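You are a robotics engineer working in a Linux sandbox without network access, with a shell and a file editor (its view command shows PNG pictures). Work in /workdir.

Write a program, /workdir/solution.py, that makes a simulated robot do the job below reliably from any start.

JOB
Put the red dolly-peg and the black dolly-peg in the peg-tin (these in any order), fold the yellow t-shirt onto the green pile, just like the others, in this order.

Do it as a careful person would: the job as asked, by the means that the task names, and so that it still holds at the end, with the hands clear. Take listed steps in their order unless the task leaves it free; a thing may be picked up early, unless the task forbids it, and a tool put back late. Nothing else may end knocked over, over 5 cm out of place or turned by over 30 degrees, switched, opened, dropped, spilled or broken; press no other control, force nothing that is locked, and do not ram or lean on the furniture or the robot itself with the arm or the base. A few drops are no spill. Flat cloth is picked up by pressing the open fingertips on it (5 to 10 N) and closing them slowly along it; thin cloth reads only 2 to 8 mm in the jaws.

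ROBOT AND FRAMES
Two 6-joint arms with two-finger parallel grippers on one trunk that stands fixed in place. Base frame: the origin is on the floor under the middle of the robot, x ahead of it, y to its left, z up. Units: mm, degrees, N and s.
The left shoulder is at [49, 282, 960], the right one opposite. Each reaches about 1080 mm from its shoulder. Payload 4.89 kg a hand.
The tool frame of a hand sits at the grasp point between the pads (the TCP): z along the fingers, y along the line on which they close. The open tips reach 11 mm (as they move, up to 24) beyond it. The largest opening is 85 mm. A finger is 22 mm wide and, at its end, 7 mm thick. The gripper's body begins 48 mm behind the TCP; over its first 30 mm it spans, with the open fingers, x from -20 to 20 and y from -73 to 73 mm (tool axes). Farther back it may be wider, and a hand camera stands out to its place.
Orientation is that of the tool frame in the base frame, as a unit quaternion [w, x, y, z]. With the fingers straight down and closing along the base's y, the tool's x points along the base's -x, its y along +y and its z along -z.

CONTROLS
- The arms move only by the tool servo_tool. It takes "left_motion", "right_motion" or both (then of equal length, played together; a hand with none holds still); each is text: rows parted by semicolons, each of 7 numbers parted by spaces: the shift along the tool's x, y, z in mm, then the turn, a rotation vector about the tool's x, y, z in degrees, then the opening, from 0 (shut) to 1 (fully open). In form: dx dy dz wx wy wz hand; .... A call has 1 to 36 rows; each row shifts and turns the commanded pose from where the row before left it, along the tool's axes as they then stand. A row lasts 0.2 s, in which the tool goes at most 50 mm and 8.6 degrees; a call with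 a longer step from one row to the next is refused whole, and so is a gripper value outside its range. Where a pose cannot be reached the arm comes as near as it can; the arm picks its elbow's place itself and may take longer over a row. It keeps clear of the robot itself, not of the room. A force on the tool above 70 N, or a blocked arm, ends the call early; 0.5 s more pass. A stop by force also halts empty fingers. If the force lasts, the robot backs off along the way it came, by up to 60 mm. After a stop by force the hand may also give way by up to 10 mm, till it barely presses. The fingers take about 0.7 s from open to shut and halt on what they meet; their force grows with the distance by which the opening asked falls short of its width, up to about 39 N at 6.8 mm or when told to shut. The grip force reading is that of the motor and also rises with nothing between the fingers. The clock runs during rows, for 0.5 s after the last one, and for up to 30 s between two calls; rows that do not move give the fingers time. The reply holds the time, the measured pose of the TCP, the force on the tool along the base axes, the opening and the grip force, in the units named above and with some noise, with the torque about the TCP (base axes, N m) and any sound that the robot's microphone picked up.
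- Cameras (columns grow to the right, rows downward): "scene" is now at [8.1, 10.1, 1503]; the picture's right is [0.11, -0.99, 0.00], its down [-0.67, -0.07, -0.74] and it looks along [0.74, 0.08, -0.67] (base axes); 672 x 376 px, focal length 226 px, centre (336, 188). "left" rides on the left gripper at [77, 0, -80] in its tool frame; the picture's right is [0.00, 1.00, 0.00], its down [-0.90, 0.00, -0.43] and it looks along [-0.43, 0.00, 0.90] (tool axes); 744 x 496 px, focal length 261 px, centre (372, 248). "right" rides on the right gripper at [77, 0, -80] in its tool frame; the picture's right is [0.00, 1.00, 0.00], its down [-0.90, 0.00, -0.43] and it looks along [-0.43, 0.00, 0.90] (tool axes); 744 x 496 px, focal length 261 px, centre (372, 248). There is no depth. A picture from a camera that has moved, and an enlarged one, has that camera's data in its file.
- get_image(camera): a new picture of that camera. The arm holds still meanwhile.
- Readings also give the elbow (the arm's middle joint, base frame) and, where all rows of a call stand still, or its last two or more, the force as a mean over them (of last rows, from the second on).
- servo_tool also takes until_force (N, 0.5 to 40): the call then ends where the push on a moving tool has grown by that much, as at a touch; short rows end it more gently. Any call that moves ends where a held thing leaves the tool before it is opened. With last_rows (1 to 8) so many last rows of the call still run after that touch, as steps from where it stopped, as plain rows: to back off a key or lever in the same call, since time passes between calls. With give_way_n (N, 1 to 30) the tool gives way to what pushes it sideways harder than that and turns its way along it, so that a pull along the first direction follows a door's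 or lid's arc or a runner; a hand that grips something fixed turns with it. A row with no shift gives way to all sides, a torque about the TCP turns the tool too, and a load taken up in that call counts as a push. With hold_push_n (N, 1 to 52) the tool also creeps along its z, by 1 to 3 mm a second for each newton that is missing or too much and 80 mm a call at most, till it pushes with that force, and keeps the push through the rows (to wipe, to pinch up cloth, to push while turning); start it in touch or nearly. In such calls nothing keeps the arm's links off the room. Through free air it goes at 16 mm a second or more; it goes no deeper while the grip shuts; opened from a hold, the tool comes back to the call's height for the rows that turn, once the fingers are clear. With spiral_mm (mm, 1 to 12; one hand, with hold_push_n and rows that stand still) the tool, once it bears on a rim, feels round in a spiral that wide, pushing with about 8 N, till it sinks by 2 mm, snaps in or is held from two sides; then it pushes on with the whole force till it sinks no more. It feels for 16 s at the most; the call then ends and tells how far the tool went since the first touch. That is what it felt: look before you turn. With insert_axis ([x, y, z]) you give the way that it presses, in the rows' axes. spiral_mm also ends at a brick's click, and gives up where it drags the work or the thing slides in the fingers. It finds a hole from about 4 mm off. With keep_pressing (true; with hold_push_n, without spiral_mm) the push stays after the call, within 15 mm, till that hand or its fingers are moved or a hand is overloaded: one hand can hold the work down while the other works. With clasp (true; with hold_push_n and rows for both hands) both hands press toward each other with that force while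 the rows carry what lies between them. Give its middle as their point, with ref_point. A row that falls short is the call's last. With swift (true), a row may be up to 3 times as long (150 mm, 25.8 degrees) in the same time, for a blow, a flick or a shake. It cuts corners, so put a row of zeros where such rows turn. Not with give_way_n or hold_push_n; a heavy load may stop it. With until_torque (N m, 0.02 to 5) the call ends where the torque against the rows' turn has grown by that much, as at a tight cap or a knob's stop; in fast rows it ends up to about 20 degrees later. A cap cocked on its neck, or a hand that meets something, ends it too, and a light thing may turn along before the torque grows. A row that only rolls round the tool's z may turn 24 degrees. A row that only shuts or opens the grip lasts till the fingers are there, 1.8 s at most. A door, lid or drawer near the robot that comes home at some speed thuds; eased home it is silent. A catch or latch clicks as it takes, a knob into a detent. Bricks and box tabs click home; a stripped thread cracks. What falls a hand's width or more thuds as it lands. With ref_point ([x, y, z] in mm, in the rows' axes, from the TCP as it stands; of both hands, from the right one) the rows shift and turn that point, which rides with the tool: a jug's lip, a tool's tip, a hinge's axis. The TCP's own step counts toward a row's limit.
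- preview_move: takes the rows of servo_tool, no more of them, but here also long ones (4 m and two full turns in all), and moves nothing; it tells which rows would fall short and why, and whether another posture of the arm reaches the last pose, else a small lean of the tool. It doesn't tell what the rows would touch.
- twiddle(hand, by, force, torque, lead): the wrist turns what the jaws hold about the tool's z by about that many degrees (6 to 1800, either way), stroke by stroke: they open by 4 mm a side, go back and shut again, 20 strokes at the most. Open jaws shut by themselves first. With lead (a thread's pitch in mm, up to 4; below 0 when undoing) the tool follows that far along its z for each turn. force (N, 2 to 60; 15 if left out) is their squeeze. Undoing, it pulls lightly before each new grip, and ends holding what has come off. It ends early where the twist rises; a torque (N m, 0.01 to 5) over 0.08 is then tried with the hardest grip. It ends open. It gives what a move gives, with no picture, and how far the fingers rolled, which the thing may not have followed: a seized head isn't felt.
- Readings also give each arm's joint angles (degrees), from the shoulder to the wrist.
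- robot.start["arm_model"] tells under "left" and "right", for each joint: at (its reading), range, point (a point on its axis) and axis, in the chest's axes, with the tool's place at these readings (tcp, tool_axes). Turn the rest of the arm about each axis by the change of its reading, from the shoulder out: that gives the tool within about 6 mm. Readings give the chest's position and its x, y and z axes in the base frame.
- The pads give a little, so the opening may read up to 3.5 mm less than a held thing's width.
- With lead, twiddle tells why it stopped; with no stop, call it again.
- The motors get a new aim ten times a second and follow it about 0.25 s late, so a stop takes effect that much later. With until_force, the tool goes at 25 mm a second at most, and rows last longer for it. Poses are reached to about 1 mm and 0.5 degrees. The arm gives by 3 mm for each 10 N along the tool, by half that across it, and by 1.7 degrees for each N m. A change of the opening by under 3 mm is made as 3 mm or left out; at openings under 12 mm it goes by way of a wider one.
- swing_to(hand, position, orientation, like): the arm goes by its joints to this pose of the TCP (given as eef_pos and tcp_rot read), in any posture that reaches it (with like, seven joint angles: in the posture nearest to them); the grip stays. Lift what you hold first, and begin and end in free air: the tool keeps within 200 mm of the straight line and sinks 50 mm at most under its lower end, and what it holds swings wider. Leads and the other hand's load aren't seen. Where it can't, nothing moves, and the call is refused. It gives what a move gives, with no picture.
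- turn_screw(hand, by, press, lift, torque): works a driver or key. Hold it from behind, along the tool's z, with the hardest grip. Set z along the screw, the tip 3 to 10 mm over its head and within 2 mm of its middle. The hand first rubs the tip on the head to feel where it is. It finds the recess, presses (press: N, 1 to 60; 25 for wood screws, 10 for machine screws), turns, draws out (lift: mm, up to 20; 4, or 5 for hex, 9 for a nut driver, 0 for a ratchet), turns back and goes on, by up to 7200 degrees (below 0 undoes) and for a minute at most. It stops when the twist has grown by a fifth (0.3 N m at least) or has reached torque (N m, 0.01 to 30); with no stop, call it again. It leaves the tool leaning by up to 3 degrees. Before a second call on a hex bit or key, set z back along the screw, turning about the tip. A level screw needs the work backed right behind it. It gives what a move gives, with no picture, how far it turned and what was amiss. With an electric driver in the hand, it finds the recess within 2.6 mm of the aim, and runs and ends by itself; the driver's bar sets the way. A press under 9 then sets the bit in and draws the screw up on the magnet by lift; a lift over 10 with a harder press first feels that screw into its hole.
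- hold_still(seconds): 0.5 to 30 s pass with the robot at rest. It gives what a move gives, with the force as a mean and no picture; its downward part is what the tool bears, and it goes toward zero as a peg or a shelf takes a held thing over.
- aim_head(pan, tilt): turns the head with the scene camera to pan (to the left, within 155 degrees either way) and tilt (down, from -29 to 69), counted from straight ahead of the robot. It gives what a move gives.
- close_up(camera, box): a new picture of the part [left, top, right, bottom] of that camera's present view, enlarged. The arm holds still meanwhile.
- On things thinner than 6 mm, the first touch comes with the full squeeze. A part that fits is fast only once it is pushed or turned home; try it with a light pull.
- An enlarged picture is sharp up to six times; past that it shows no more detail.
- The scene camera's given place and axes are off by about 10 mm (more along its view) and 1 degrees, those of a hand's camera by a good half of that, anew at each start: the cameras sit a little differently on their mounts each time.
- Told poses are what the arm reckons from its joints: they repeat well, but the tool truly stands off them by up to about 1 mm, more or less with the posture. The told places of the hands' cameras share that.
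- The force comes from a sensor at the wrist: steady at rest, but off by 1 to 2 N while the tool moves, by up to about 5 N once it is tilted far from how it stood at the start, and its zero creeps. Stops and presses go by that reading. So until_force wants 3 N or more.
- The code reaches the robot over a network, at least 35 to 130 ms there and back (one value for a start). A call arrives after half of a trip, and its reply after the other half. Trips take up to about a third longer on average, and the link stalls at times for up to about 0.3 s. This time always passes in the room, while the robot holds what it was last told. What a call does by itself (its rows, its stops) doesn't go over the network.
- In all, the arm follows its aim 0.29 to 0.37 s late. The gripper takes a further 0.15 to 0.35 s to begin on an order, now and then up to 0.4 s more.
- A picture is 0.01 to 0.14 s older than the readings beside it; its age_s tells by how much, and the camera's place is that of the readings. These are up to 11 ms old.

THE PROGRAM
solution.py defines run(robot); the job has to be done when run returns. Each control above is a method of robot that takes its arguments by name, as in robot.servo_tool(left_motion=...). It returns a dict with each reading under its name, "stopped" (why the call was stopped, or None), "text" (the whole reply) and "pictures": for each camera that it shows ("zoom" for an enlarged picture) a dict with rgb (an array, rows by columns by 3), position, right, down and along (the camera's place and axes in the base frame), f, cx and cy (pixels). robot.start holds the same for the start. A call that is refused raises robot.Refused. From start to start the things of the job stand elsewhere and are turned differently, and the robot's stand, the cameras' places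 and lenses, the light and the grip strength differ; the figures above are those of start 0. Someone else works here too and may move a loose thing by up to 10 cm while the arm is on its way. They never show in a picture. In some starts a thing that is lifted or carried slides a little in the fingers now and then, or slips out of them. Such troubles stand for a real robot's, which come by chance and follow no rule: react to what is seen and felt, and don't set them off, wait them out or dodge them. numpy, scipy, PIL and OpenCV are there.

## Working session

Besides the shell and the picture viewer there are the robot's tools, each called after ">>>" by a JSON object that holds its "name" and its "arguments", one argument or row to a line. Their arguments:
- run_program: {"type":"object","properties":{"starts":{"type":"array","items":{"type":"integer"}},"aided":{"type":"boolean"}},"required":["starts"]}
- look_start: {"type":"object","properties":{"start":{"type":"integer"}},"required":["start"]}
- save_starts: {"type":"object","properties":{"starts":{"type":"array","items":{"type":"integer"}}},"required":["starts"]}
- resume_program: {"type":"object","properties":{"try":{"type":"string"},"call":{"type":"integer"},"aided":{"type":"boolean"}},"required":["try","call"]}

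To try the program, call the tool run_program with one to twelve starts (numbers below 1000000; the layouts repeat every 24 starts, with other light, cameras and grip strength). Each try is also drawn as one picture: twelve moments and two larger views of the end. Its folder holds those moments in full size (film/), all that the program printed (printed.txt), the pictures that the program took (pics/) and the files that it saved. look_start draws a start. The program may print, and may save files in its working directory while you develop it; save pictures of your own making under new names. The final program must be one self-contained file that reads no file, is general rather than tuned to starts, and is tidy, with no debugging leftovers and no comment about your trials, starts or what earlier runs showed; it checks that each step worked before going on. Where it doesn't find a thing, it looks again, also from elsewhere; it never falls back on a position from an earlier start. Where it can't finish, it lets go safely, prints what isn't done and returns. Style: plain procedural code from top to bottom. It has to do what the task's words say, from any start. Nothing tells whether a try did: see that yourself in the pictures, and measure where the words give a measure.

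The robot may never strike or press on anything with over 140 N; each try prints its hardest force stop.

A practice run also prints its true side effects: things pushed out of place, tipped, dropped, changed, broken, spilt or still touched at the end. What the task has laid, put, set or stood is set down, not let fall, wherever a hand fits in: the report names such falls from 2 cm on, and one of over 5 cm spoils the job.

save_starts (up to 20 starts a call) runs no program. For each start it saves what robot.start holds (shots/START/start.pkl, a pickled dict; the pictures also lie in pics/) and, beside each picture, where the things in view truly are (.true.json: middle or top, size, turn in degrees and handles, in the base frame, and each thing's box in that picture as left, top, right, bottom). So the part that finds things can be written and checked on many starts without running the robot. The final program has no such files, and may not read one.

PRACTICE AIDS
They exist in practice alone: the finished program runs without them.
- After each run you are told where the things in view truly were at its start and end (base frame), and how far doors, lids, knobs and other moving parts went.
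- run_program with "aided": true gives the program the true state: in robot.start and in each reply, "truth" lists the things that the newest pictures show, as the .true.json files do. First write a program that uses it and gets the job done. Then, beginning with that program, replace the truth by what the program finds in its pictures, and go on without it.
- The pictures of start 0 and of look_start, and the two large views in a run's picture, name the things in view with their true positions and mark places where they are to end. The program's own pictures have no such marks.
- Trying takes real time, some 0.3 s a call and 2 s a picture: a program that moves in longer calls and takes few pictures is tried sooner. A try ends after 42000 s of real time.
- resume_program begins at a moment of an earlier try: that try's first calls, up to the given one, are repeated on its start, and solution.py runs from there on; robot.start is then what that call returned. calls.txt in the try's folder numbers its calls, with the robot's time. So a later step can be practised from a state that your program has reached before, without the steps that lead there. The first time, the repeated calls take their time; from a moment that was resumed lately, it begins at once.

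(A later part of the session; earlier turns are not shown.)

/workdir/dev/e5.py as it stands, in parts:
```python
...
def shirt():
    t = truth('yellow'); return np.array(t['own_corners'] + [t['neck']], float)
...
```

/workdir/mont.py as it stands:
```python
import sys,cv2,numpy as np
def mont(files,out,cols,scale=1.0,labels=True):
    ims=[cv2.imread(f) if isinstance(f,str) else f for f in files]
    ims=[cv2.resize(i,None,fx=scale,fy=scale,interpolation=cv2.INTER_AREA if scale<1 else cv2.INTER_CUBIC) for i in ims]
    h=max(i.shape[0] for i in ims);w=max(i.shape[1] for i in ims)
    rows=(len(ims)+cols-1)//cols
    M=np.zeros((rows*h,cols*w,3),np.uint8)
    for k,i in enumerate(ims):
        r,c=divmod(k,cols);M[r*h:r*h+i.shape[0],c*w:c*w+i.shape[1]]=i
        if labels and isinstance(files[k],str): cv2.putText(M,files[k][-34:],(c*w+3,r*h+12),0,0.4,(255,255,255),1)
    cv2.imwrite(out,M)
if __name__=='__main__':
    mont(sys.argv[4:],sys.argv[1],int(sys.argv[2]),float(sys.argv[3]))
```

View /workdir/v/a.png

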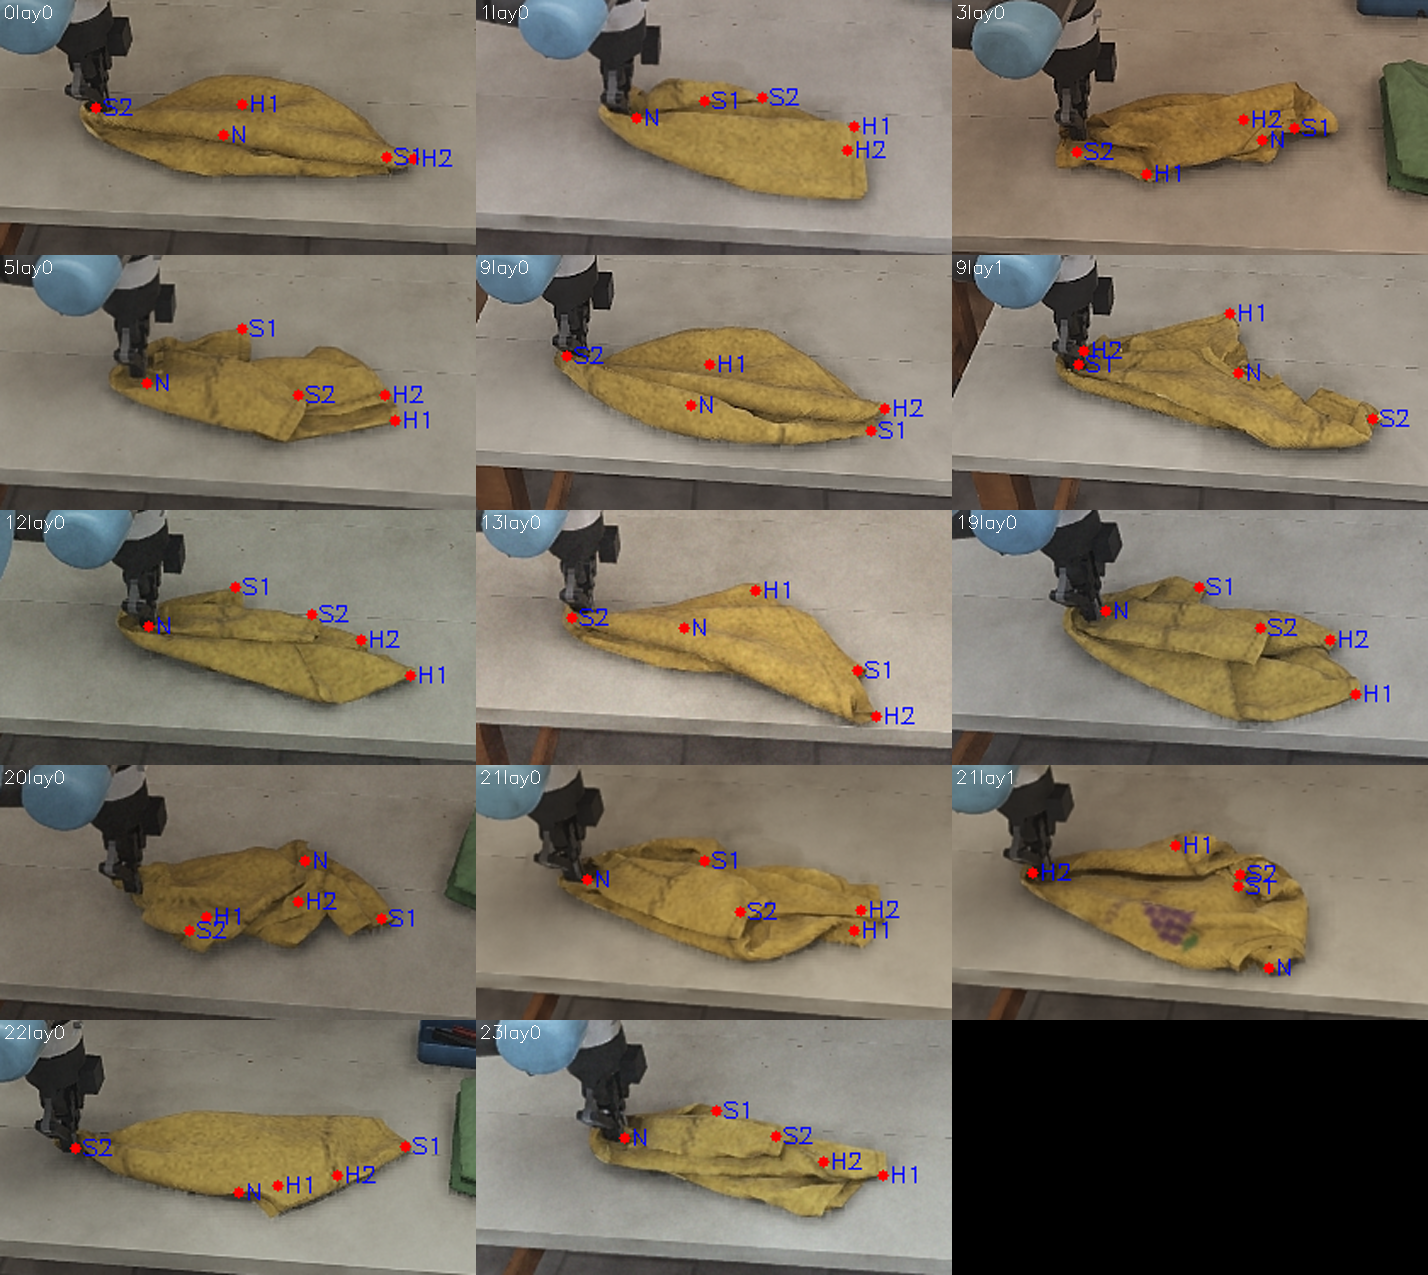

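View /workdir/v/a.png

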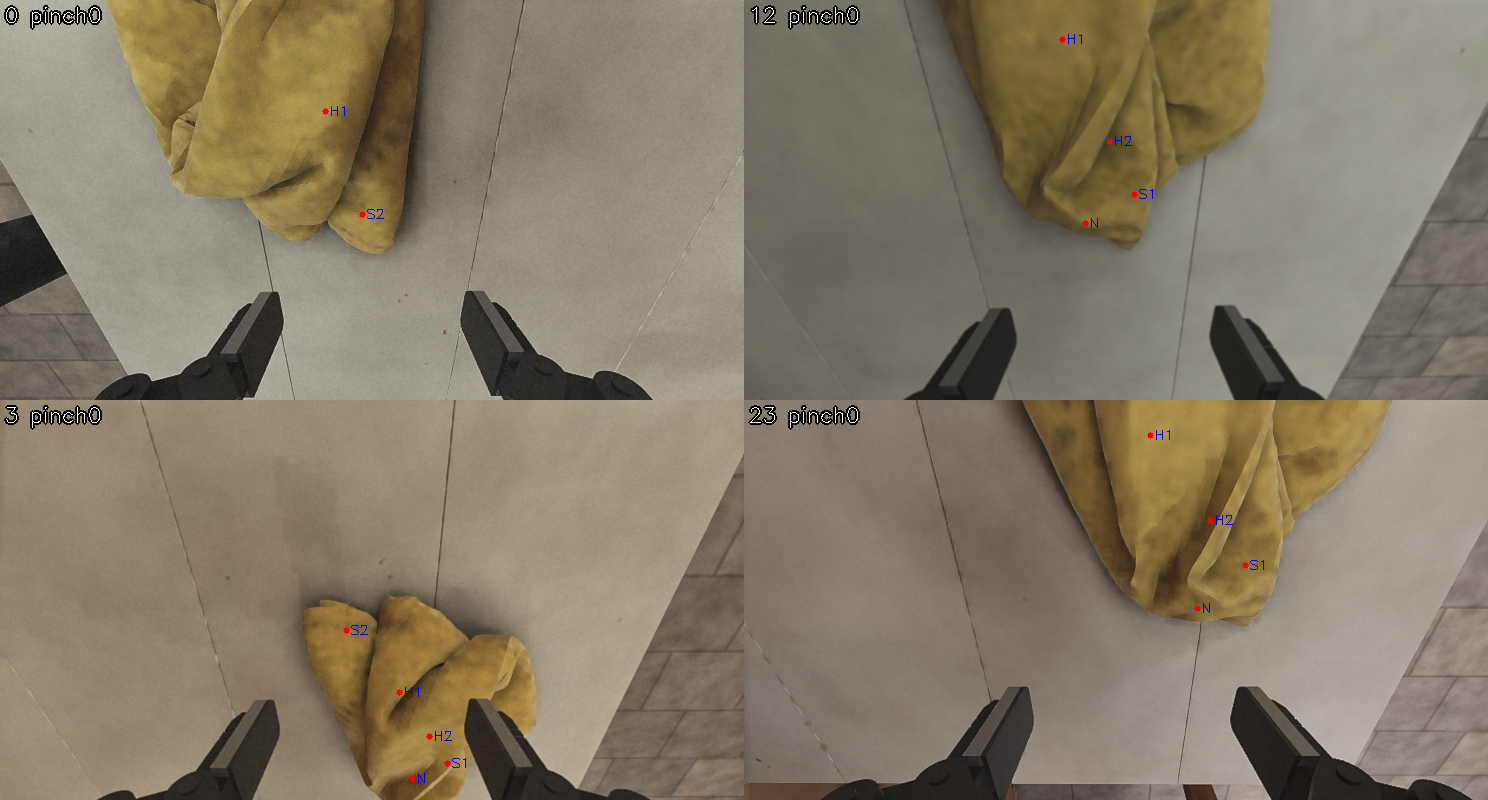

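```bash
cd /workdir; cat > dev/jit.py <<'E'
"""Tiny x86-64/AVX2 compiler for numeric loops. Floats are 4-lane doubles; arrays are bound by address."""
import ast, ctypes, inspect, mmap, struct, textwrap, numpy as np
IR = [0, 1, 2, 6, 7, 8, 9, 10]
class Jit:
    def __init__(s, fn, env):
        s.env, s.b, s.slots, s.kind, s.fix, s.lab, s.loops = env, bytearray(), {}, {}, [], [], []
        raw = np.zeros(4 * 2000 + 4); off = (-raw.ctypes.data % 32) // 8; s.mem = raw[off:off + 8000].reshape(-1, 4); s.raw = raw
        s.b += b'\x53'; s.imm(3, s.mem.ctypes.data)
        s.block(ast.parse(textwrap.dedent(inspect.getsource(fn))).body[0].body)
        s.b += b'\xc5\xf8\x77\x5b\xc3'
        for at, l in s.fix: s.b[at:at + 4] = struct.pack('<i', s.lab[l] - at - 4)
        s.m = mmap.mmap(-1, len(s.b) + 64, prot=7); s.m.write(bytes(s.b))
        s.f = ctypes.CFUNCTYPE(None)(ctypes.addressof(ctypes.c_char.from_buffer(s.m)))
    def __call__(s): s.f()
    def label(s): s.lab.append(None); return len(s.lab) - 1
    def mark(s, l): s.lab[l] = len(s.b)
    def jump(s, l, cc=None):
        s.b += b'\xe9' if cc is None else bytes([15, 0x80 + cc]); s.fix.append((len(s.b), l)); s.b += b'\0' * 4
    def slot(s, n): return (3, 32 * s.slots.setdefault(n, len(s.slots)))
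    def const(s, v):
        v = np.broadcast_to(np.asarray(v, float), 4); m = s.slot(v.tobytes()); s.mem[m[1] // 32] = v; return m
    def modrm(s, r, m):
        s.b += bytes([0x80 | (r & 7) << 3 | m[0] & 7]) + struct.pack('<i', m[1]) if isinstance(m, tuple) else bytes([0xc0 | (r & 7) << 3 | m & 7])
    def op(s, code, r, m):
        s.b += bytes([0x48 | (r >> 3) << 2 | (m[0] if isinstance(m, tuple) else m) >> 3]) + bytes(code); s.modrm(r, m)
    def imm(s, r, v): s.b += bytes([0x48 | r >> 3, 0xb8 | r & 7]) + struct.pack('<q', v)
    def vex(s, code, r, v, m, mp=1, pp=1, L=1, W=0, i=None):
        B = (m[0] if isinstance(m, tuple) else m) >> 3
        s.b += bytes([0xc4, (1 - (r >> 3)) << 7 | 64 | (1 - B) << 5 | mp, W << 7 | (15 - v) << 3 | L << 2 | pp, code]); s.modrm(r, m)
        if i is not None: s.b.append(i)
    def perm(s, r, m, i): s.vex(1, r, 0, m, 3, W=1, i=i)
    def isint(s, e):
        if isinstance(e, ast.Constant): return isinstance(e.value, int)
        if isinstance(e, ast.Name): return s.kind[e.id] if e.id in s.kind else isinstance(s.env[e.id], (int, np.integer))
        if isinstance(e, ast.Subscript): return s.env[e.value.id].dtype == np.int64
        if isinstance(e, ast.BinOp): return s.isint(e.left) and s.isint(e.right)
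        if isinstance(e, ast.UnaryOp): return s.isint(e.operand)
        return False
    def addr(s, e, d):
        a = s.env[e.value.id]; assert a.flags.c_contiguous; col = 0; ix = e.slice
        if isinstance(ix, ast.Tuple): col = ix.elts[1].value * 8; ix = ix.elts[0]
        if isinstance(ix, ast.Constant): s.imm(IR[d], a.ctypes.data + ix.value * a.strides[0]); return (IR[d], col)
        s.int(ix, d); s.op([0x69], IR[d], IR[d]); s.b += struct.pack('<i', a.strides[0]); s.imm(11, a.ctypes.data); s.op([3], IR[d], 11)
        return (IR[d], col)
    def isvec(s, e): return s.env[e.value.id].ndim == 2 and not isinstance(e.slice, ast.Tuple)
    def int(s, e, d):
        r = IR[d]; assert s.isint(e), ast.unparse(e)
        if isinstance(e, ast.Constant): s.imm(r, e.value)
        elif isinstance(e, ast.Name): s.op([0x8b], r, s.slot(e.id)) if e.id in s.kind else s.imm(r, int(s.env[e.id]))
        elif isinstance(e, ast.Subscript): s.op([0x8b], r, s.addr(e, d))
        else:
            s.int(e.left, d); s.int(e.right, d + 1); s.op({ast.Add: [3], ast.Sub: [0x2b], ast.Mult: [15, 0xaf]}[type(e.op)], r, IR[d + 1])
    def operand(s, e, x):
        if isinstance(e, ast.Constant): return s.const(e.value)
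        if isinstance(e, ast.Name):
            assert not s.kind.get(e.id), e.id
            return s.slot(e.id) if e.id in s.kind else s.const(s.env[e.id])
        s.flt(e, x); return x
    def flt(s, e, x):
        if isinstance(e, (ast.Constant, ast.Name)): s.vex(0x10, x, 0, s.operand(e, x))
        elif isinstance(e, ast.Subscript):
            m = s.addr(e, 0); s.vex(0x10, x, 0, m) if s.isvec(e) else s.vex(0x19, x, 0, m, 2)
        elif isinstance(e, ast.Attribute): s.perm(x, s.operand(e.value, x), dict(x=0, y=0x55, z=0xaa)[e.attr])
        elif isinstance(e, ast.UnaryOp): s.flt(e.operand, x); s.vex(0x59, x, x, s.const(-1.0))
        elif isinstance(e, ast.BinOp):
            s.flt(e.left, x); s.vex({ast.Add: 0x58, ast.Sub: 0x5c, ast.Mult: 0x59, ast.Div: 0x5e}[type(e.op)], x, x, s.operand(e.right, x + 1))
        else:
            f = e.func.id; s.flt(e.args[0], x)
            if f == 'sqrt': s.vex(0x51, x, 0, x)
            elif f == 'abs': s.vex(0x59, x + 1, x, s.const(-1.0)); s.vex(0x5f, x, x, x + 1)
            elif f in ('min', 'max'): s.vex(0x5d if f == 'min' else 0x5f, x, x, s.operand(e.args[1], x + 1))
            elif f == 'dot':
                s.vex(0x59, x, x, s.operand(e.args[1], x + 1))
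                s.vex(5, x + 1, 0, x, 3, i=5); s.vex(0x58, x, x, x + 1); s.perm(x + 1, x, 0x4e); s.vex(0x58, x, x, x + 1)
            elif f == 'cross':
                s.flt(e.args[1], x + 1); s.perm(x + 2, x + 1, 0xc9); s.vex(0x59, x + 2, x + 2, x); s.perm(x, x, 0xc9); s.vex(0x59, x, x, x + 1)
                s.vex(0x5c, x, x + 2, x); s.perm(x, x, 0xc9)
            else: raise ValueError(f)
    def unless(s, t, l):
        if isinstance(t, ast.BoolOp):
            if isinstance(t.op, ast.And):
                for v in t.values: s.unless(v, l)
            else:
                ok = s.label()
                for v in t.values[:-1]:
                    nx = s.label(); s.unless(v, nx); s.jump(ok); s.mark(nx)
                s.unless(t.values[-1], l); s.mark(ok)
            return
        a, b, o = t.left, t.comparators[0], type(t.ops[0])
        if s.isint(a):
            s.int(a, 0); s.int(b, 1); s.op([0x3b], 0, 1); s.jump(l, {ast.Lt: 13, ast.Gt: 14, ast.LtE: 15, ast.GtE: 12, ast.Eq: 5, ast.NotEq: 4}[o])
        else:
            s.flt(a, 0); s.vex(0x2e, 0, 0, s.operand(b, 1), L=0); s.jump(l, {ast.Lt: 3, ast.Gt: 6}[o])
    def assign(s, t, v):
        i = s.isint(v) if isinstance(t, ast.Name) else s.isint(t)
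        s.int(v, 0) if i else s.flt(v, 0)
        if isinstance(t, ast.Name):
            assert s.kind.setdefault(t.id, i) == i, t.id
            s.op([0x89], 0, s.slot(t.id)) if i else s.vex(0x11, 0, 0, s.slot(t.id))
        else:
            m = s.addr(t, 1)
            s.op([0x89], 0, m) if i else s.vex(0x11, 0, 0, m) if s.isvec(t) else s.vex(0x11, 0, 0, m, pp=3, L=0)
    def block(s, body):
        for n in body:
            if isinstance(n, ast.Assign): s.assign(n.targets[0], n.value)
            elif isinstance(n, ast.AugAssign): s.assign(n.target, ast.BinOp(n.target, n.op, n.value))
            elif isinstance(n, ast.If):
                a, b = s.label(), s.label(); s.unless(n.test, a); s.block(n.body)
                if n.orelse: s.jump(b)
                s.mark(a); s.block(n.orelse); s.mark(b)
            elif isinstance(n, ast.For):
                A = n.iter.args; top, nx, end = s.label(), s.label(), s.label()
                s.assign(n.target, A[0] if len(A) > 1 else ast.Constant(0)); s.mark(top)
                s.unless(ast.Compare(n.target, [ast.Lt()], [A[-1]]), end); s.loops.append(nx); s.block(n.body); s.loops.pop(); s.mark(nx)
                s.assign(n.target, ast.BinOp(n.target, ast.Add(), ast.Constant(1))); s.jump(top); s.mark(end)
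            elif isinstance(n, ast.Continue): s.jump(s.loops[-1])
            else: raise ValueError(ast.dump(n))
E
cat > dev/cloth.py <<'E'
"""A rough position-based model of the shirt (mm, s; z = 0 is the table top)."""
import numpy as np, cv2
from scipy.spatial import Delaunay
from jit import Jit
HALF = [(145, 0), (145, 280), (197, 248), (252, 327), (145, 400), (50, 432), (25, 419)]
def outline(half=HALF):
    h = np.array(half, float); return np.vstack([h, (h * (-1, 1))[::-1]])
def mesh(step, seed=0):
    O = outline(); pts = []
    for a, b in zip(O, np.roll(O, -1, 0)):
        n = max(1, round(np.linalg.norm(b - a) / step)); pts += [a + (b - a) * k / n for k in range(n)]
    Of = O.astype(np.float32); rng = np.random.default_rng(seed)
    n = round(290 / step); su = 290 / n
    for u in (np.arange(-20, 40) * su - 145):
        for v in np.arange(0, 440, 280 / round(280 / step)):
            if cv2.pointPolygonTest(Of, (u, v), True) > .55 * step: pts.append(np.array([u, v]) + rng.normal(size=2) * .02)
    U = np.array(pts); T = Delaunay(U).simplices
    ar = lambda T: np.abs(np.linalg.det(U[T[:, 1:]] - U[T[:, :1]])) / 2
    T = T[ar(T) > 10]; T = T[[cv2.pointPolygonTest(Of, tuple(U[t].mean(0)), True) > 0 for t in T]]
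    return U, T.astype(np.int64), ar(T)
def find_pairs():
    n = 0
    for t in range(NT):
        a = X[T[t, 0]]; b = X[T[t, 1]]; c = X[T[t, 2]]
        m = (a + b + c) / 3.0; r = TR[t] + MARGIN; r = r * r
        q = cross(b - a, c - a); q = q / sqrt(dot(q, q) + 1e-9)
        for i in range(N):
            d = X[i] - m
            if dot(d, d) < r:
                h = dot(d, q)
                if abs(h) < MARGIN and n < 39999:
                    e = U[i] - TC[t]
                    if dot(e, e) > TR[t] * TR[t] * 1.5:
                        PR[n, 0] = i; PR[n, 1] = t; PS[n] = h / (abs(h) + 1e-12); n += 1
    I[1] = n
    n = 0
    for k in range(NE):
        EM[k] = (X[E[k, 0]] + X[E[k, 1]]) * 0.5
    for k in range(NE):
        m = EM[k]; a = X[E[k, 0]]; b = X[E[k, 1]] - a; r = EL[k] * 0.5 + MARGIN * 0.5
        for j in range(k):
            d = EM[j] - m; h = r + EL[j] * 0.5
            if dot(d, d) < h * h:
                e = EC[j] - EC[k]
                if dot(e, e) > NEAR2:
                    c = X[E[j, 0]]; f = X[E[j, 1]] - c; q = cross(b, f); qq = dot(q, q)
                    if qq > 3000.0:
                        d = c - a; h = dot(d, q) / sqrt(qq)
                        if abs(h) < MARGIN * 0.7 and n < 39999:
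                            u = dot(cross(d, f), q) / qq; v = dot(cross(d, b), q) / qq
                            if u > -0.2 and u < 1.2 and v > -0.2 and v < 1.2:
                                QR[n, 0] = k; QR[n, 1] = j; QS[n] = h / (abs(h) + 1e-12); n += 1
    I[3] = n
def step():
    for s in range(I[0]):
        for i in range(N):
            F[i] = GRAV
        for k in range(NB):
            i = B[k, 0]; j = B[k, 1]; l = B[k, 2]; n = B[k, 3]
            c = (X[i] + V[i] * P[5]) * K[k, 0] + (X[j] + V[j] * P[5]) * K[k, 1] + (X[l] + V[l] * P[5]) * K[k, 2] + (X[n] + V[n] * P[5]) * K[k, 3]
            c = c * P[0]
            F[i] -= c * K[k, 0]; F[j] -= c * K[k, 1]; F[l] -= c * K[k, 2]; F[n] -= c * K[k, 3]
        for i in range(N):
            X0[i] = X[i]; X[i] += (V[i] * P[1] + F[i] * DT) * DT
        for k in range(NE):
            i = E[k, 0]; j = E[k, 1]; d = X[j] - X[i]; h = 1.0 - EL[k] / sqrt(dot(d, d) + 1e-9)
            if h < 0.0:
                h = h * P[4]
            d = d * (h * 0.5); X[i] += d; X[j] -= d
        for k in range(I[1]):
            i = PR[k, 0]; t = PR[k, 1]; j = T[t, 0]; l = T[t, 1]; n = T[t, 2]
            a = X[j]; b = X[l] - a; c = X[n] - a; d = X[i] - a; q = cross(b, c); qq = 1.0 / (dot(q, q) + 1e-9)
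            u = dot(cross(d, c), q) * qq; v = dot(cross(b, d), q) * qq; w = 1.0 - u - v
            q = q * sqrt(qq); h = dot(d, q)
            if min(min(u, v), w) < -0.06:
                PS[k] = h / (abs(h) + 1e-12)
                continue
            h = THICK - h * PS[k]
            if h > 0.0:
                h = min(h, 0.6); q = q * PS[k]
                d = X[i] - X0[i] - (X[j] - X0[j]) * w - (X[l] - X0[l]) * u - (X[n] - X0[n]) * v
                d = d - q * dot(d, q); d = d * min(1.0, P[3] * h / sqrt(dot(d, d) + 1e-18))
                d = (q * h - d) / (1.0 + u * u + v * v + w * w)
                X[i] += d; X[j] -= d * w; X[l] -= d * u; X[n] -= d * v
        for k in range(I[3]):
            i = E[QR[k, 0], 0]; j = E[QR[k, 0], 1]; l = E[QR[k, 1], 0]; n = E[QR[k, 1], 1]
            a = X[i]; b = X[j] - a; c = X[l]; f = X[n] - c; d = c - a; q = cross(b, f); qq = 1.0 / (dot(q, q) + 1e-9)
            u = dot(cross(d, f), q) * qq; v = dot(cross(d, b), q) * qq; q = q * sqrt(qq); h = dot(d, q)
            if min(min(u, v), min(1.0 - u, 1.0 - v)) < 0.0 or qq > 0.0004:
                QS[k] = h / (abs(h) + 1e-12)
                continue
            h = THICK * 0.7 - h * QS[k]
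            if h > 0.0:
                h = min(h, 0.6); q = q * QS[k]
                d = (X[l] - X0[l]) * (1.0 - v) + (X[n] - X0[n]) * v - (X[i] - X0[i]) * (1.0 - u) - (X[j] - X0[j]) * u
                d = d - q * dot(d, q); d = d * min(1.0, P[3] * h / sqrt(dot(d, d) + 1e-18))
                d = (q * h - d) / (2.0 + 2.0 * (u * u + v * v - u - v))
                X[l] += d * (1.0 - v); X[n] += d * v; X[i] -= d * (1.0 - u); X[j] -= d * u
        for k in range(I[2]):
            GX[k] += GV[k]; t = GT[k]; i = T[t, 0]; j = T[t, 1]; l = T[t, 2]
            d = (GX[k] - X[i] * GB[k, 0] - X[j] * GB[k, 1] - X[l] * GB[k, 2]) / dot(GB[k], GB[k])
            X[i] += d * GB[k, 0]; X[j] += d * GB[k, 1]; X[l] += d * GB[k, 2]; GF[k] += d
        for i in range(N):
            a = X[i]; h = 1.0 - a.z; q = UPV
            if a.x < P[6]:
                if P[6] - a.x > 1.0:
                    h = -1.0
            if h > 3.0:
                h = a.x - P[6] + 1.0; q = BACK
            d = a - BOX[0]; u = dot(d, BOX[1]); v = dot(d, BOX[2])
            b = max(abs(u) - P[7], 0.0) * (u / (abs(u) + 1e-9)) * BOX[1] + max(abs(v) - P[8], 0.0) * (v / (abs(v) + 1e-9)) * BOX[2] + max(d.z, 0.0) * UPV
            w = sqrt(dot(b, b) + 1e-12); mu = P[2]
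            if 9.0 - w > h and 9.0 - w > 0.0:
                h = 9.0 - w; q = b / w; mu = P[3]
            if h > 0.0:
                d = a - X0[i]; d = d - q * dot(d, q)
                a = a + q * h - d * min(1.0, mu * h / sqrt(dot(d, d) + 1e-18)); X[i] = a
            V[i] = (a - X0[i]) / DT
class Cloth:
    def __init__(s, spacing=20.0, bend=9.0, mu_table=0.6, mu_self=0.5, damp=2.0, soft=0.1, dt=0.0008):
        U, T, area = mesh(spacing); s.U, s.T, s.dt = U, T, dt; N = len(U); pad = lambda a: np.ascontiguousarray(np.c_[a, np.zeros((len(a), 4 - a.shape[1]))])
        edges = {}
        for t in T:
            for k in range(3): edges.setdefault(tuple(sorted((t[k], t[k - 1]))), []).append(t[k - 2])
        E = np.array(list(edges), np.int64); E = np.ascontiguousarray(E[np.random.default_rng(0).permutation(len(E))]); B = []; K = []
        cot = lambda a, b: a @ b / abs(a[0] * b[1] - a[1] * b[0])
        for (i, j), o in edges.items():
            if len(o) == 2:
                e = U[j] - U[i]; c = [cot(e, U[o[0]] - U[i]), cot(e, U[o[1]] - U[i]), cot(-e, U[o[0]] - U[j]), cot(-e, U[o[1]] - U[j])]
                A = sum(abs(e[0] * (U[k] - U[i])[1] - e[1] * (U[k] - U[i])[0]) / 2 for k in o)
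                B.append((i, j, *o)); K.append(np.array([c[2] + c[3], c[0] + c[1], -c[0] - c[2], -c[1] - c[3]]) / np.sqrt(A))
        z = lambda *n: np.zeros(n); zi = lambda *n: np.zeros(n, np.int64); s.area = area.sum()
        s.e = e = dict(N=N, NT=len(T), NE=len(E), NB=len(B), U=pad(U), T=np.ascontiguousarray(T), E=E, B=np.array(B, np.int64), K=np.array(K), X=pad(np.c_[U, np.ones(N)]), X0=z(N, 4), V=z(N, 4), F=z(N, 4),
                 EL=np.linalg.norm(U[E[:, 0]] - U[E[:, 1]], axis=1), EC=pad(U[E].mean(1)), EM=z(len(E), 4), TC=pad(U[T].mean(1)), TR=np.linalg.norm(U[T] - U[T].mean(1, keepdims=True), axis=2).max(1),
                 PR=zi(40000, 2), PS=z(40000), QR=zi(40000, 2), QS=z(40000), I=zi(8), GX=z(200, 4), GV=z(200, 4), GB=z(200, 4), GF=z(200, 4), GT=zi(200), BOX=z(3, 4),
                 P=np.array([bend ** 3 * 9810 / (s.area / N), 1 - damp * dt, mu_table, mu_self, soft, 0.004, -1e4, 98.0, 80.0]), NEAR2=float((1.5 * spacing) ** 2),
                 MARGIN=8.0, THICK=2.4, DT=dt, GRAV=[0, 0, -9810.0, 0], UPV=[0, 0, 1.0, 0], BACK=[-1.0, 0, 0, 0])
        e['BOX'][:] = [[5000, 0, 33, 0], [1, 0, 0, 0], [0, 1, 0, 0]]
        s.X = e['X'][:, :3]; s.V = e['V'][:, :3]; s.pairs = Jit(find_pairs, e); s.step = Jit(step, e)
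    def run(s, seconds, targets=None):
        """Advance; the held points go straight to the targets. Returns the mean force (N) on each, for a 55 g shirt."""
        e = s.e; chunks = max(1, round(seconds / (10 * s.dt))); e['I'][0] = 10; n = e['I'][2]; e['GF'][:] = 0
        if n: e['GV'][:n, :3] = (targets - e['GX'][:n, :3]) / (10 * chunks)
        for _ in range(chunks): s.pairs(); s.step()
        return -e['GF'][:n, :3] / (10 * chunks) / s.dt ** 2 * 0.055 / len(s.U) / 1000
    def hold(s, tris, bary):
        e = s.e; n = e['I'][2] = len(tris)
        if n: e['GT'][:n] = tris; e['GB'][:n, :3] = bary; e['GX'][:n, :3] = s.at(tris, bary)
    def at(s, tris, bary): return (s.X[s.T[tris]] * np.asarray(bary)[..., None]).sum(1)
    def bary(s, P, q):
        a, b, c = (P[s.T[:, k]] for k in range(3)); cr = lambda a, b: a[:, 0] * b[:, 1] - a[:, 1] * b[:, 0]
        d = cr(b - a, c - a) + 1e-9; u = cr(q - a, c - a) / d; v = cr(b - a, q - a) / d
        return np.stack([1 - u - v, u, v], 1)
    def material(s, uv):
        w = s.bary(s.U, np.asarray(uv, float)); t = w.min(1).argmax(); return t, w[t]
    def where(s, uv):
        t, w = s.material(uv); return s.at([t], [w])[0]
E
cat > dev/t_cloth.py <<'E'
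import sys,time; sys.path.insert(0,'dev')
from cloth import *
from mont import mont
def draw(c,view='top',sc=.6):
    im=np.full((420,420,3),200,np.uint8); X=c.X
    P,depth=(X[:,:2]*(1,-1),X[:,2]) if view=='top' else (np.c_[X[:,0],300-X[:,2]],-X[:,1])
    n=np.cross(X[c.T[:,1]]-X[c.T[:,0]],X[c.T[:,2]]-X[c.T[:,0]]); n/=np.linalg.norm(n,axis=1)[:,None]
    f=n[:,2] if view=='top' else -n[:,1]
    for t in np.argsort(depth[c.T].mean(1)):
        col=np.array((40,190,220) if f[t]>0 else (60,130,220))*(.45+.55*abs(f[t]))
        cv2.fillConvexPoly(im,((P[c.T[t]]*sc+210)*16).astype(np.int32),col.tolist(),cv2.LINE_8,4)
    return im
if __name__=='__main__':
  ims=[]
  for bend in (6,9,13):
    c=Cloth(bend=bend); c.X[:,1]-=220; print(len(c.U),len(c.T))
    t,w=c.material((240,328)); c.hold([t],[w]); t0=time.time()
    c.run(2.,np.array([[0,0,600.]])); f=c.run(1.5,np.array([[0,0,600.]])); print(time.time()-t0,f,c.e['I'][:4],[int(600-c.where(u)[2]) for u in ((140,5),(-140,5),(-245,327),(0,415))],np.abs(c.V).max())
    ims.append(draw(c,'side'))
    c.run(2.,np.array([[0,0,30.]])); c.hold([],[]); c.run(1.); print(time.time()-t0,c.e['I'][:4],c.X[:,2].max(),np.abs(c.V).max()); ims.append(draw(c))
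    t,w=c.material((140,5)); c.hold([t],[w]); c.run(2.,np.array([[0,0,600.]])); c.run(1.5,np.array([[0,0,600.]])); ims.append(draw(c,'side'))
    c.run(.5,np.array([[0,0,520.]]));c.run(2.5,np.array([[300,0,20.]])); c.X[:,0]-=100; ims.append(draw(c))
  mont(ims,'v/a.png',4)
E
PYTHONPATH=. python3 dev/t_cloth.py
```

```text
Traceback (most recent call last):
  File "/workdir/dev/t_cloth.py", line 2, in <module>
    from cloth import *
  File "/workdir/dev/cloth.py", line 2, in <module>
    import numpy as np, cv2
ModuleNotFoundError: No module named 'cv2'
```

```bash
cd /workdir; echo $PYTHONPATH; sed -i "s#sys.path.insert(0,'dev')#sys.path[:0]=['dev','.']#" dev/t_cloth.py; python3 dev/t_cloth.py
```

```text
376 666
0.995741605758667 [[-0.00525341 -0.00236228 -0.52885145]] [  10 1286    1  497] [379, 509, 485, 246] 45.50893158554281
2.5103728771209717 [  10 3647    0 2392] 60.37820772598504 137.53760822885042
376 666
0.9425685405731201 [[-0.00520882 -0.00222046 -0.52865764]] [  10 1117    1  431] [378, 505, 482, 250] 70.32151009933595
2.456850290298462 [  10 3809    0 2513] 81.76117152998162 214.713064173071
376 666
0.971961259841919 [[-0.0051527  -0.00202683 -0.52869927]] [  10 1377    1  469] [373, 508, 482, 250] 132.86740171740084
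2.464578151702881 [  10 3811    0 2567] 80.36808447089673 51.35032034188747
```

View /workdir/v/a.png

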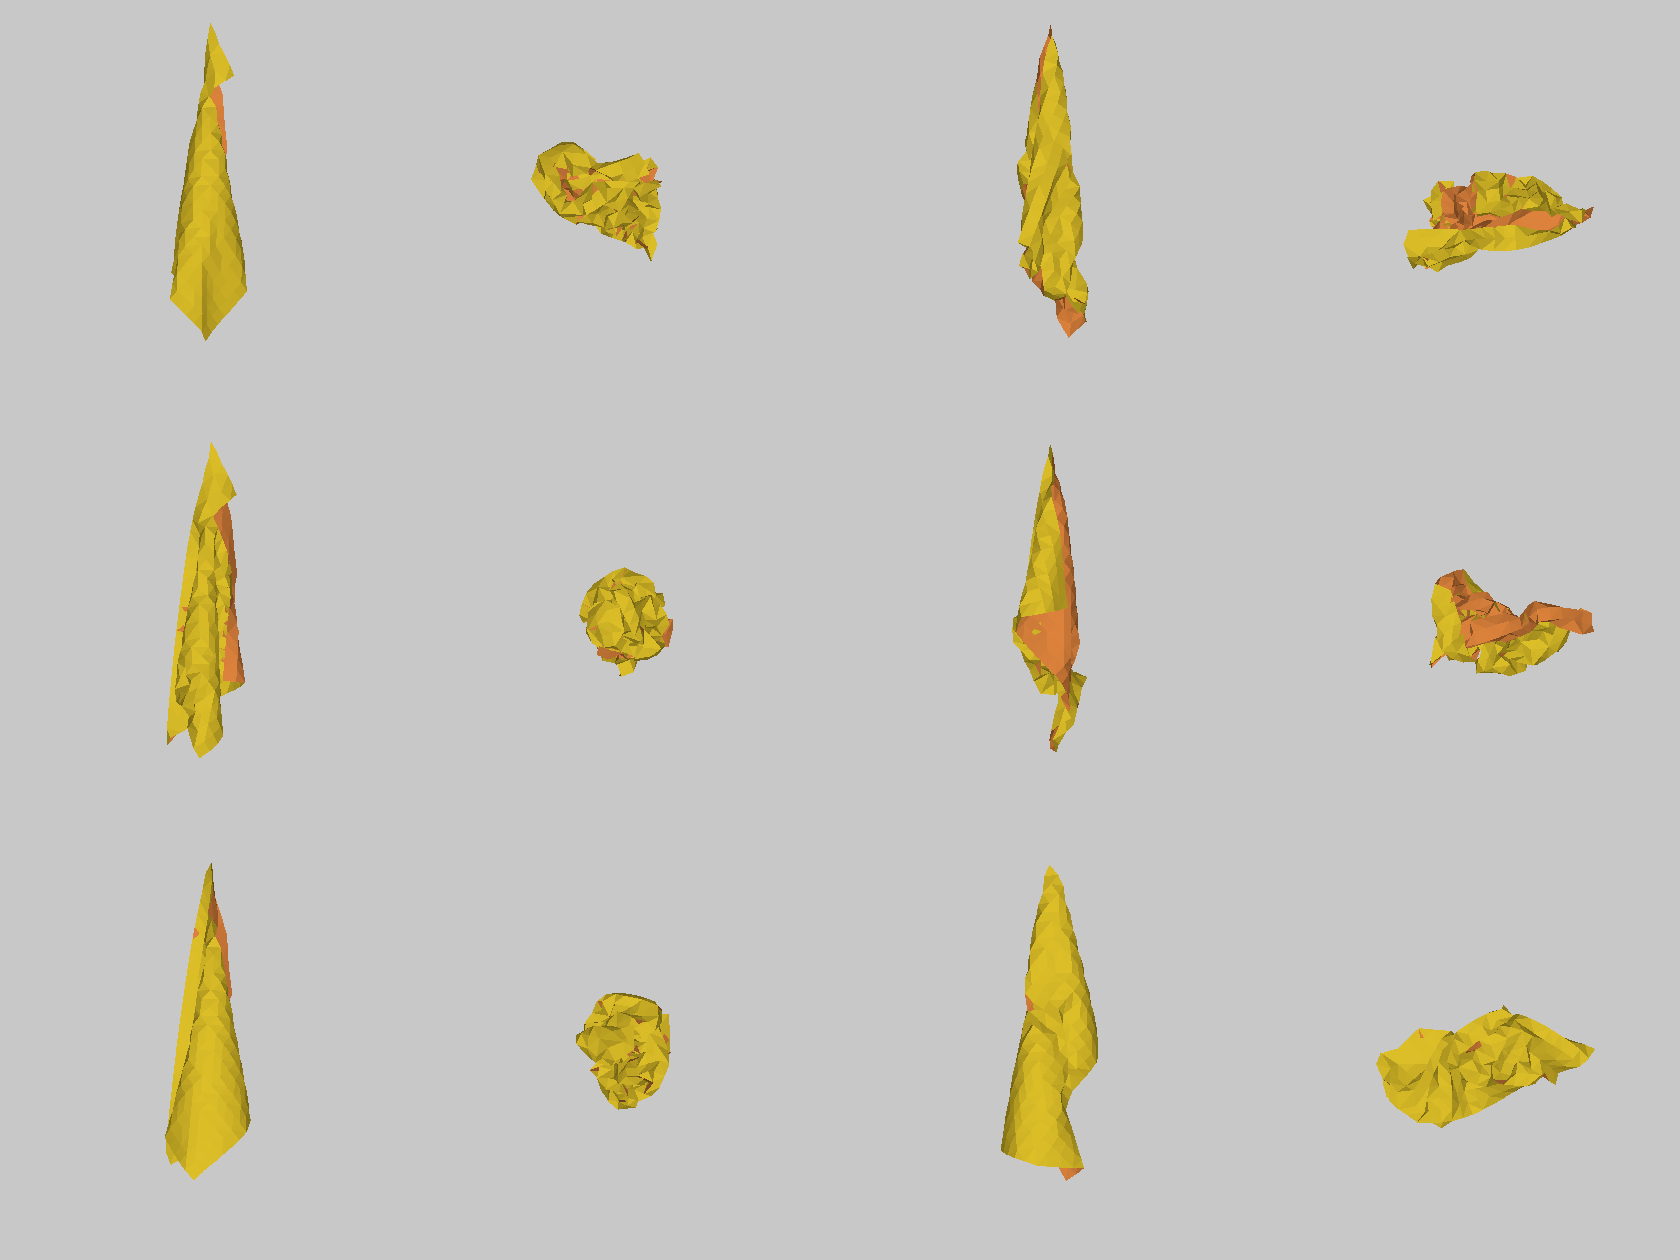

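```bash
cd /workdir; python3 - <<'E'
s=open('dev/cloth.py').read()
s=s.replace("                h = min(h, 0.6); q = q * PS[k]\n","                q = q * PS[k]\n").replace("                h = min(h, 0.6); q = q * QS[k]\n","                q = q * QS[k]\n")
s=s.replace("                d = d - q * dot(d, q); d = d * min(1.0, P[3]","                h = min(h, max(min(h * 0.03, 0.03) - dot(d, q), 0.0)); d = d - q * dot(d, q); d = d * min(1.0, P[3]")
s=s.replace("P[5]) * K[k, 3]","P[5]) * K[k, 3]").replace("soft, 0.004,","soft, 0.01,")
open('dev/cloth.py','w').write(s)
E
sed -i 's/(6,9,13)/(9,13,18)/' dev/t_cloth.py; python3 dev/t_cloth.py
```

```text
376 666
1.0040271282196045 [[-0.00562488 -0.00214569 -0.5286605 ]] [  10 1284    1  377] [373, 509, 483, 250] 60.75439332745347
2.610861301422119 [  10 4072    0 2838] 83.79939021792154 40.52690791886082
376 666
0.9154951572418213 [[-0.00515145 -0.00209514 -0.52865771]] [  10 1114    1  288] [373, 508, 482, 250] 58.98525658063036
2.4175755977630615 [  10 4301    0 2606] 84.12950503985967 25.074821644430756
376 666
0.9159259796142578 [[-0.00490262 -0.0017555  -0.5286509 ]] [  10 1044    1  352] [375, 507, 484, 247] 47.83673538002575
2.2614879608154297 [  10 3645    0 2272] 74.04292398412626 62.23969394479223
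```

View /workdir/v/a.png

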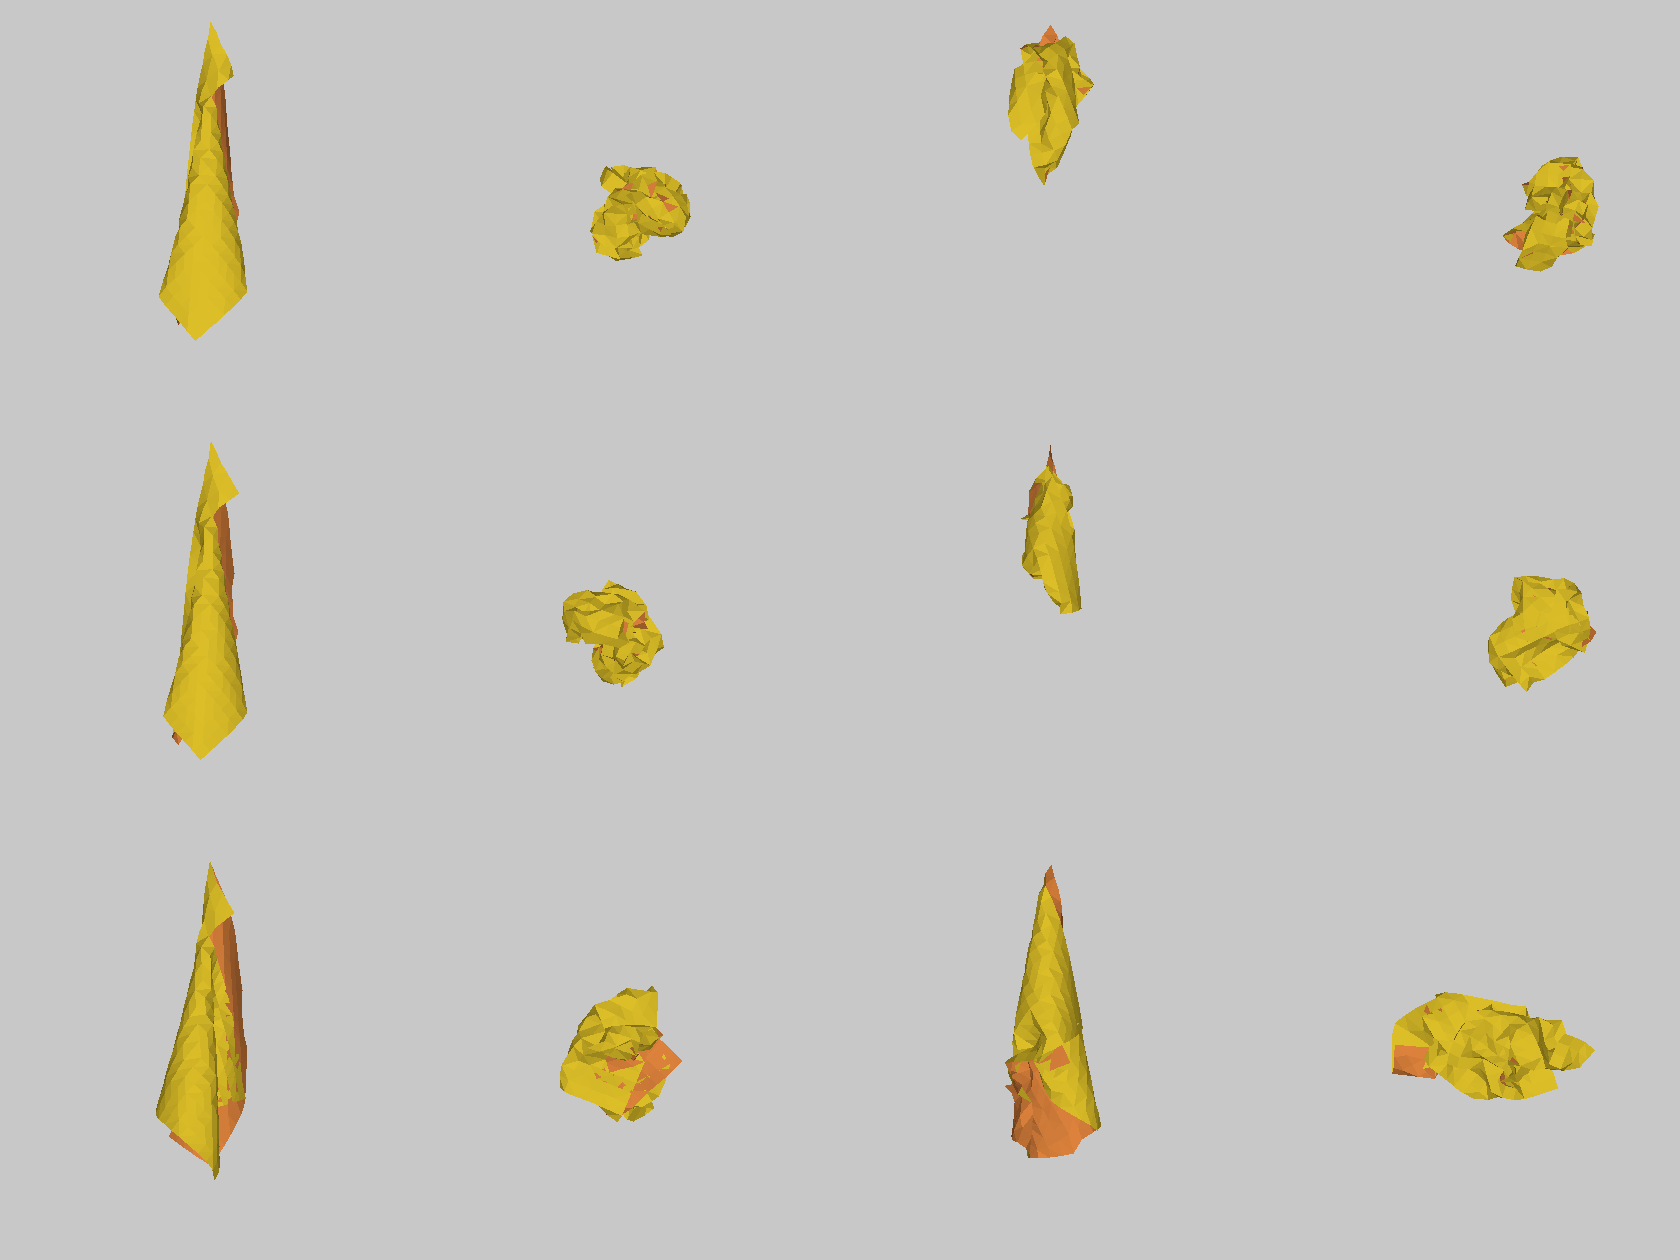

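```bash
cd /workdir; python3 - <<'E'
s=open('dev/cloth.py').read()
old=s[s.index("                q = q * PS[k]\n"):s.index("        for k in range(I[3]):")]
new='''                q = q * PS[k]; qq = 1.0 / (1.0 + u * u + v * v + w * w)
                d = X[i] - X0[i] - (X[j] - X0[j]) * w - (X[l] - X0[l]) * u - (X[n] - X0[n]) * v
                g = min(h, max(-dot(d, q), 0.0)); d = d - q * dot(d, q); d = d * min(1.0, P[3] * g / sqrt(dot(d, d) + 1e-18))
                c = q * (max(h - g - SLOP, 0.0) * PUSH * qq); d = (q * g - d) * qq + c
                X[i] += d; X[j] -= d * w; X[l] -= d * u; X[n] -= d * v
                X0[i] += c; X0[j] -= c * w; X0[l] -= c * u; X0[n] -= c * v
'''
s=s.replace(old,new)
old=s[s.index("                q = q * QS[k]\n"):s.index("        for k in range(I[2]):")]
new='''                q = q * QS[k]; qq = 0.5 / (1.0 + u * u + v * v - u - v)
                d = (X[l] - X0[l]) * (1.0 - v) + (X[n] - X0[n]) * v - (X[i] - X0[i]) * (1.0 - u) - (X[j] - X0[j]) * u
                g = min(h, max(-dot(d, q), 0.0)); d = d - q * dot(d, q); d = d * min(1.0, P[3] * g / sqrt(dot(d, d) + 1e-18))
                c = q * (max(h - g - SLOP, 0.0) * PUSH * qq); d = (q * g - d) * qq + c
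                X[l] += d * (1.0 - v); X[n] += d * v; X[i] -= d * (1.0 - u); X[j] -= d * u
                X0[l] += c * (1.0 - v); X0[n] += c * v; X0[i] -= c * (1.0 - u); X0[j] -= c * u
'''
s=s.replace(old,new)
s=s.replace("MARGIN=8.0,","SLOP=0.4, PUSH=0.5, EK=np.where(np.abs(U[E[:, 0]] - U[E[:, 1]]).min(1) > 0.8 * spacing, shear, 1.0), MARGIN=8.0,").replace("soft=0.1,","soft=0.03, shear=0.05,").replace("d * (h * 0.5)","d * (h * EK[k] * 0.5)").replace("THICK=2.4","THICK=2.6").replace("THICK * 0.7","THICK * 0.85")
s=s.replace("1.0 - u, 1.0 - v)) < 0.0 or qq > 0.0004","1.0 - u, 1.0 - v)) < -0.03 or qq > 0.002").replace("qq > 3000.0","qq > 500.0").replace("(1.5 * spacing) ** 2","(0.9 * spacing) ** 2")
s=s.replace("if dot(e, e) > NEAR2:","if E[j, 0] != E[k, 0] and E[j, 0] != E[k, 1] and E[j, 1] != E[k, 0] and E[j, 1] != E[k, 1]:").replace("if dot(e, e) > TR[t] * TR[t] * 1.5:","if i != T[t, 0] and i != T[t, 1] and i != T[t, 2]:")
s=s.replace("PR[n, 0] = i; PR[n, 1] = t; PS[n] = h / (abs(h) + 1e-12); n += 1","""e = X[i] - a; f = cross(b - a, c - a); qq = 1.0 / (dot(f, f) + 1e-9); u = dot(cross(e, c - a), f) * qq; v = dot(cross(b - a, e), f) * qq
                        if min(min(u, v), 1.0 - u - v) > -0.4:
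                            PR[n, 0] = i; PR[n, 1] = t; PS[n] = h / (abs(h) + 1e-12); n += 1""")
s+='''    def crossings(s):
        e = s.e; E = e['E']; X = s.X; a = X[s.T[:, 0]]; b = X[s.T[:, 1]] - a; c = X[s.T[:, 2]] - a; n = np.cross(b, c); p = X[E[:, 0]]; d = X[E[:, 1]] - p
        k, t = np.nonzero(np.linalg.norm((p + d / 2)[:, None] - (a + (b + c) / 3), axis=2) < 32)
        ok = ~(E[k][:, :, None] == s.T[t][:, None]).any((1, 2)); k, t = k[ok], t[ok]; dt = lambda a, b: (a * b).sum(1)
        f = dt(a[t] - p[k], n[t]) / (dt(d[k], n[t]) + 1e-12); q = p[k] + d[k] * f[:, None] - a[t]; u = dt(np.cross(q, c[t]), n[t]) / dt(n[t], n[t]); v = dt(np.cross(b[t], q), n[t]) / dt(n[t], n[t])
        return int(((f > 0) & (f < 1) & (u > 0) & (v > 0) & (u + v < 1)).sum())
'''
open('dev/cloth.py','w').write(s)
E
sed -i 's/(9,13,18)/(11,15,20)/; s/np.abs(c.V).max())/np.abs(c.V).max(),c.crossings())/g' dev/t_cloth.py; python3 dev/t_cloth.py
```

```text
376 666
1.0202853679656982 [[-1.77798699e-03  4.94214860e-04 -5.28568656e-01]] [ 10 318   1 240] [403, 587, 486, 256] 65.36141464659195 0
3.6397578716278076 [  10 5500    0 6883] 44.94600900604023 209.07361365420707 0
376 666
0.9365534782409668 [[-1.90953723e-03  4.89590716e-04 -5.28742509e-01]] [ 10 172   1 200] [400, 587, 484, 254] 81.60601719540139 0
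3.0263400077819824 [  10 4307    0 5238] 31.762271002938547 150.99865778309726 0
376 666
0.9602577686309814 [[-1.65034963e-03  2.72811309e-04 -5.28752636e-01]] [ 10 202   1 188] [395, 587, 487, 250] 133.17236838801705 0
3.1527884006500244 [  10 4413    0 5875] 21.982145814748087 198.42752559774286 0
```

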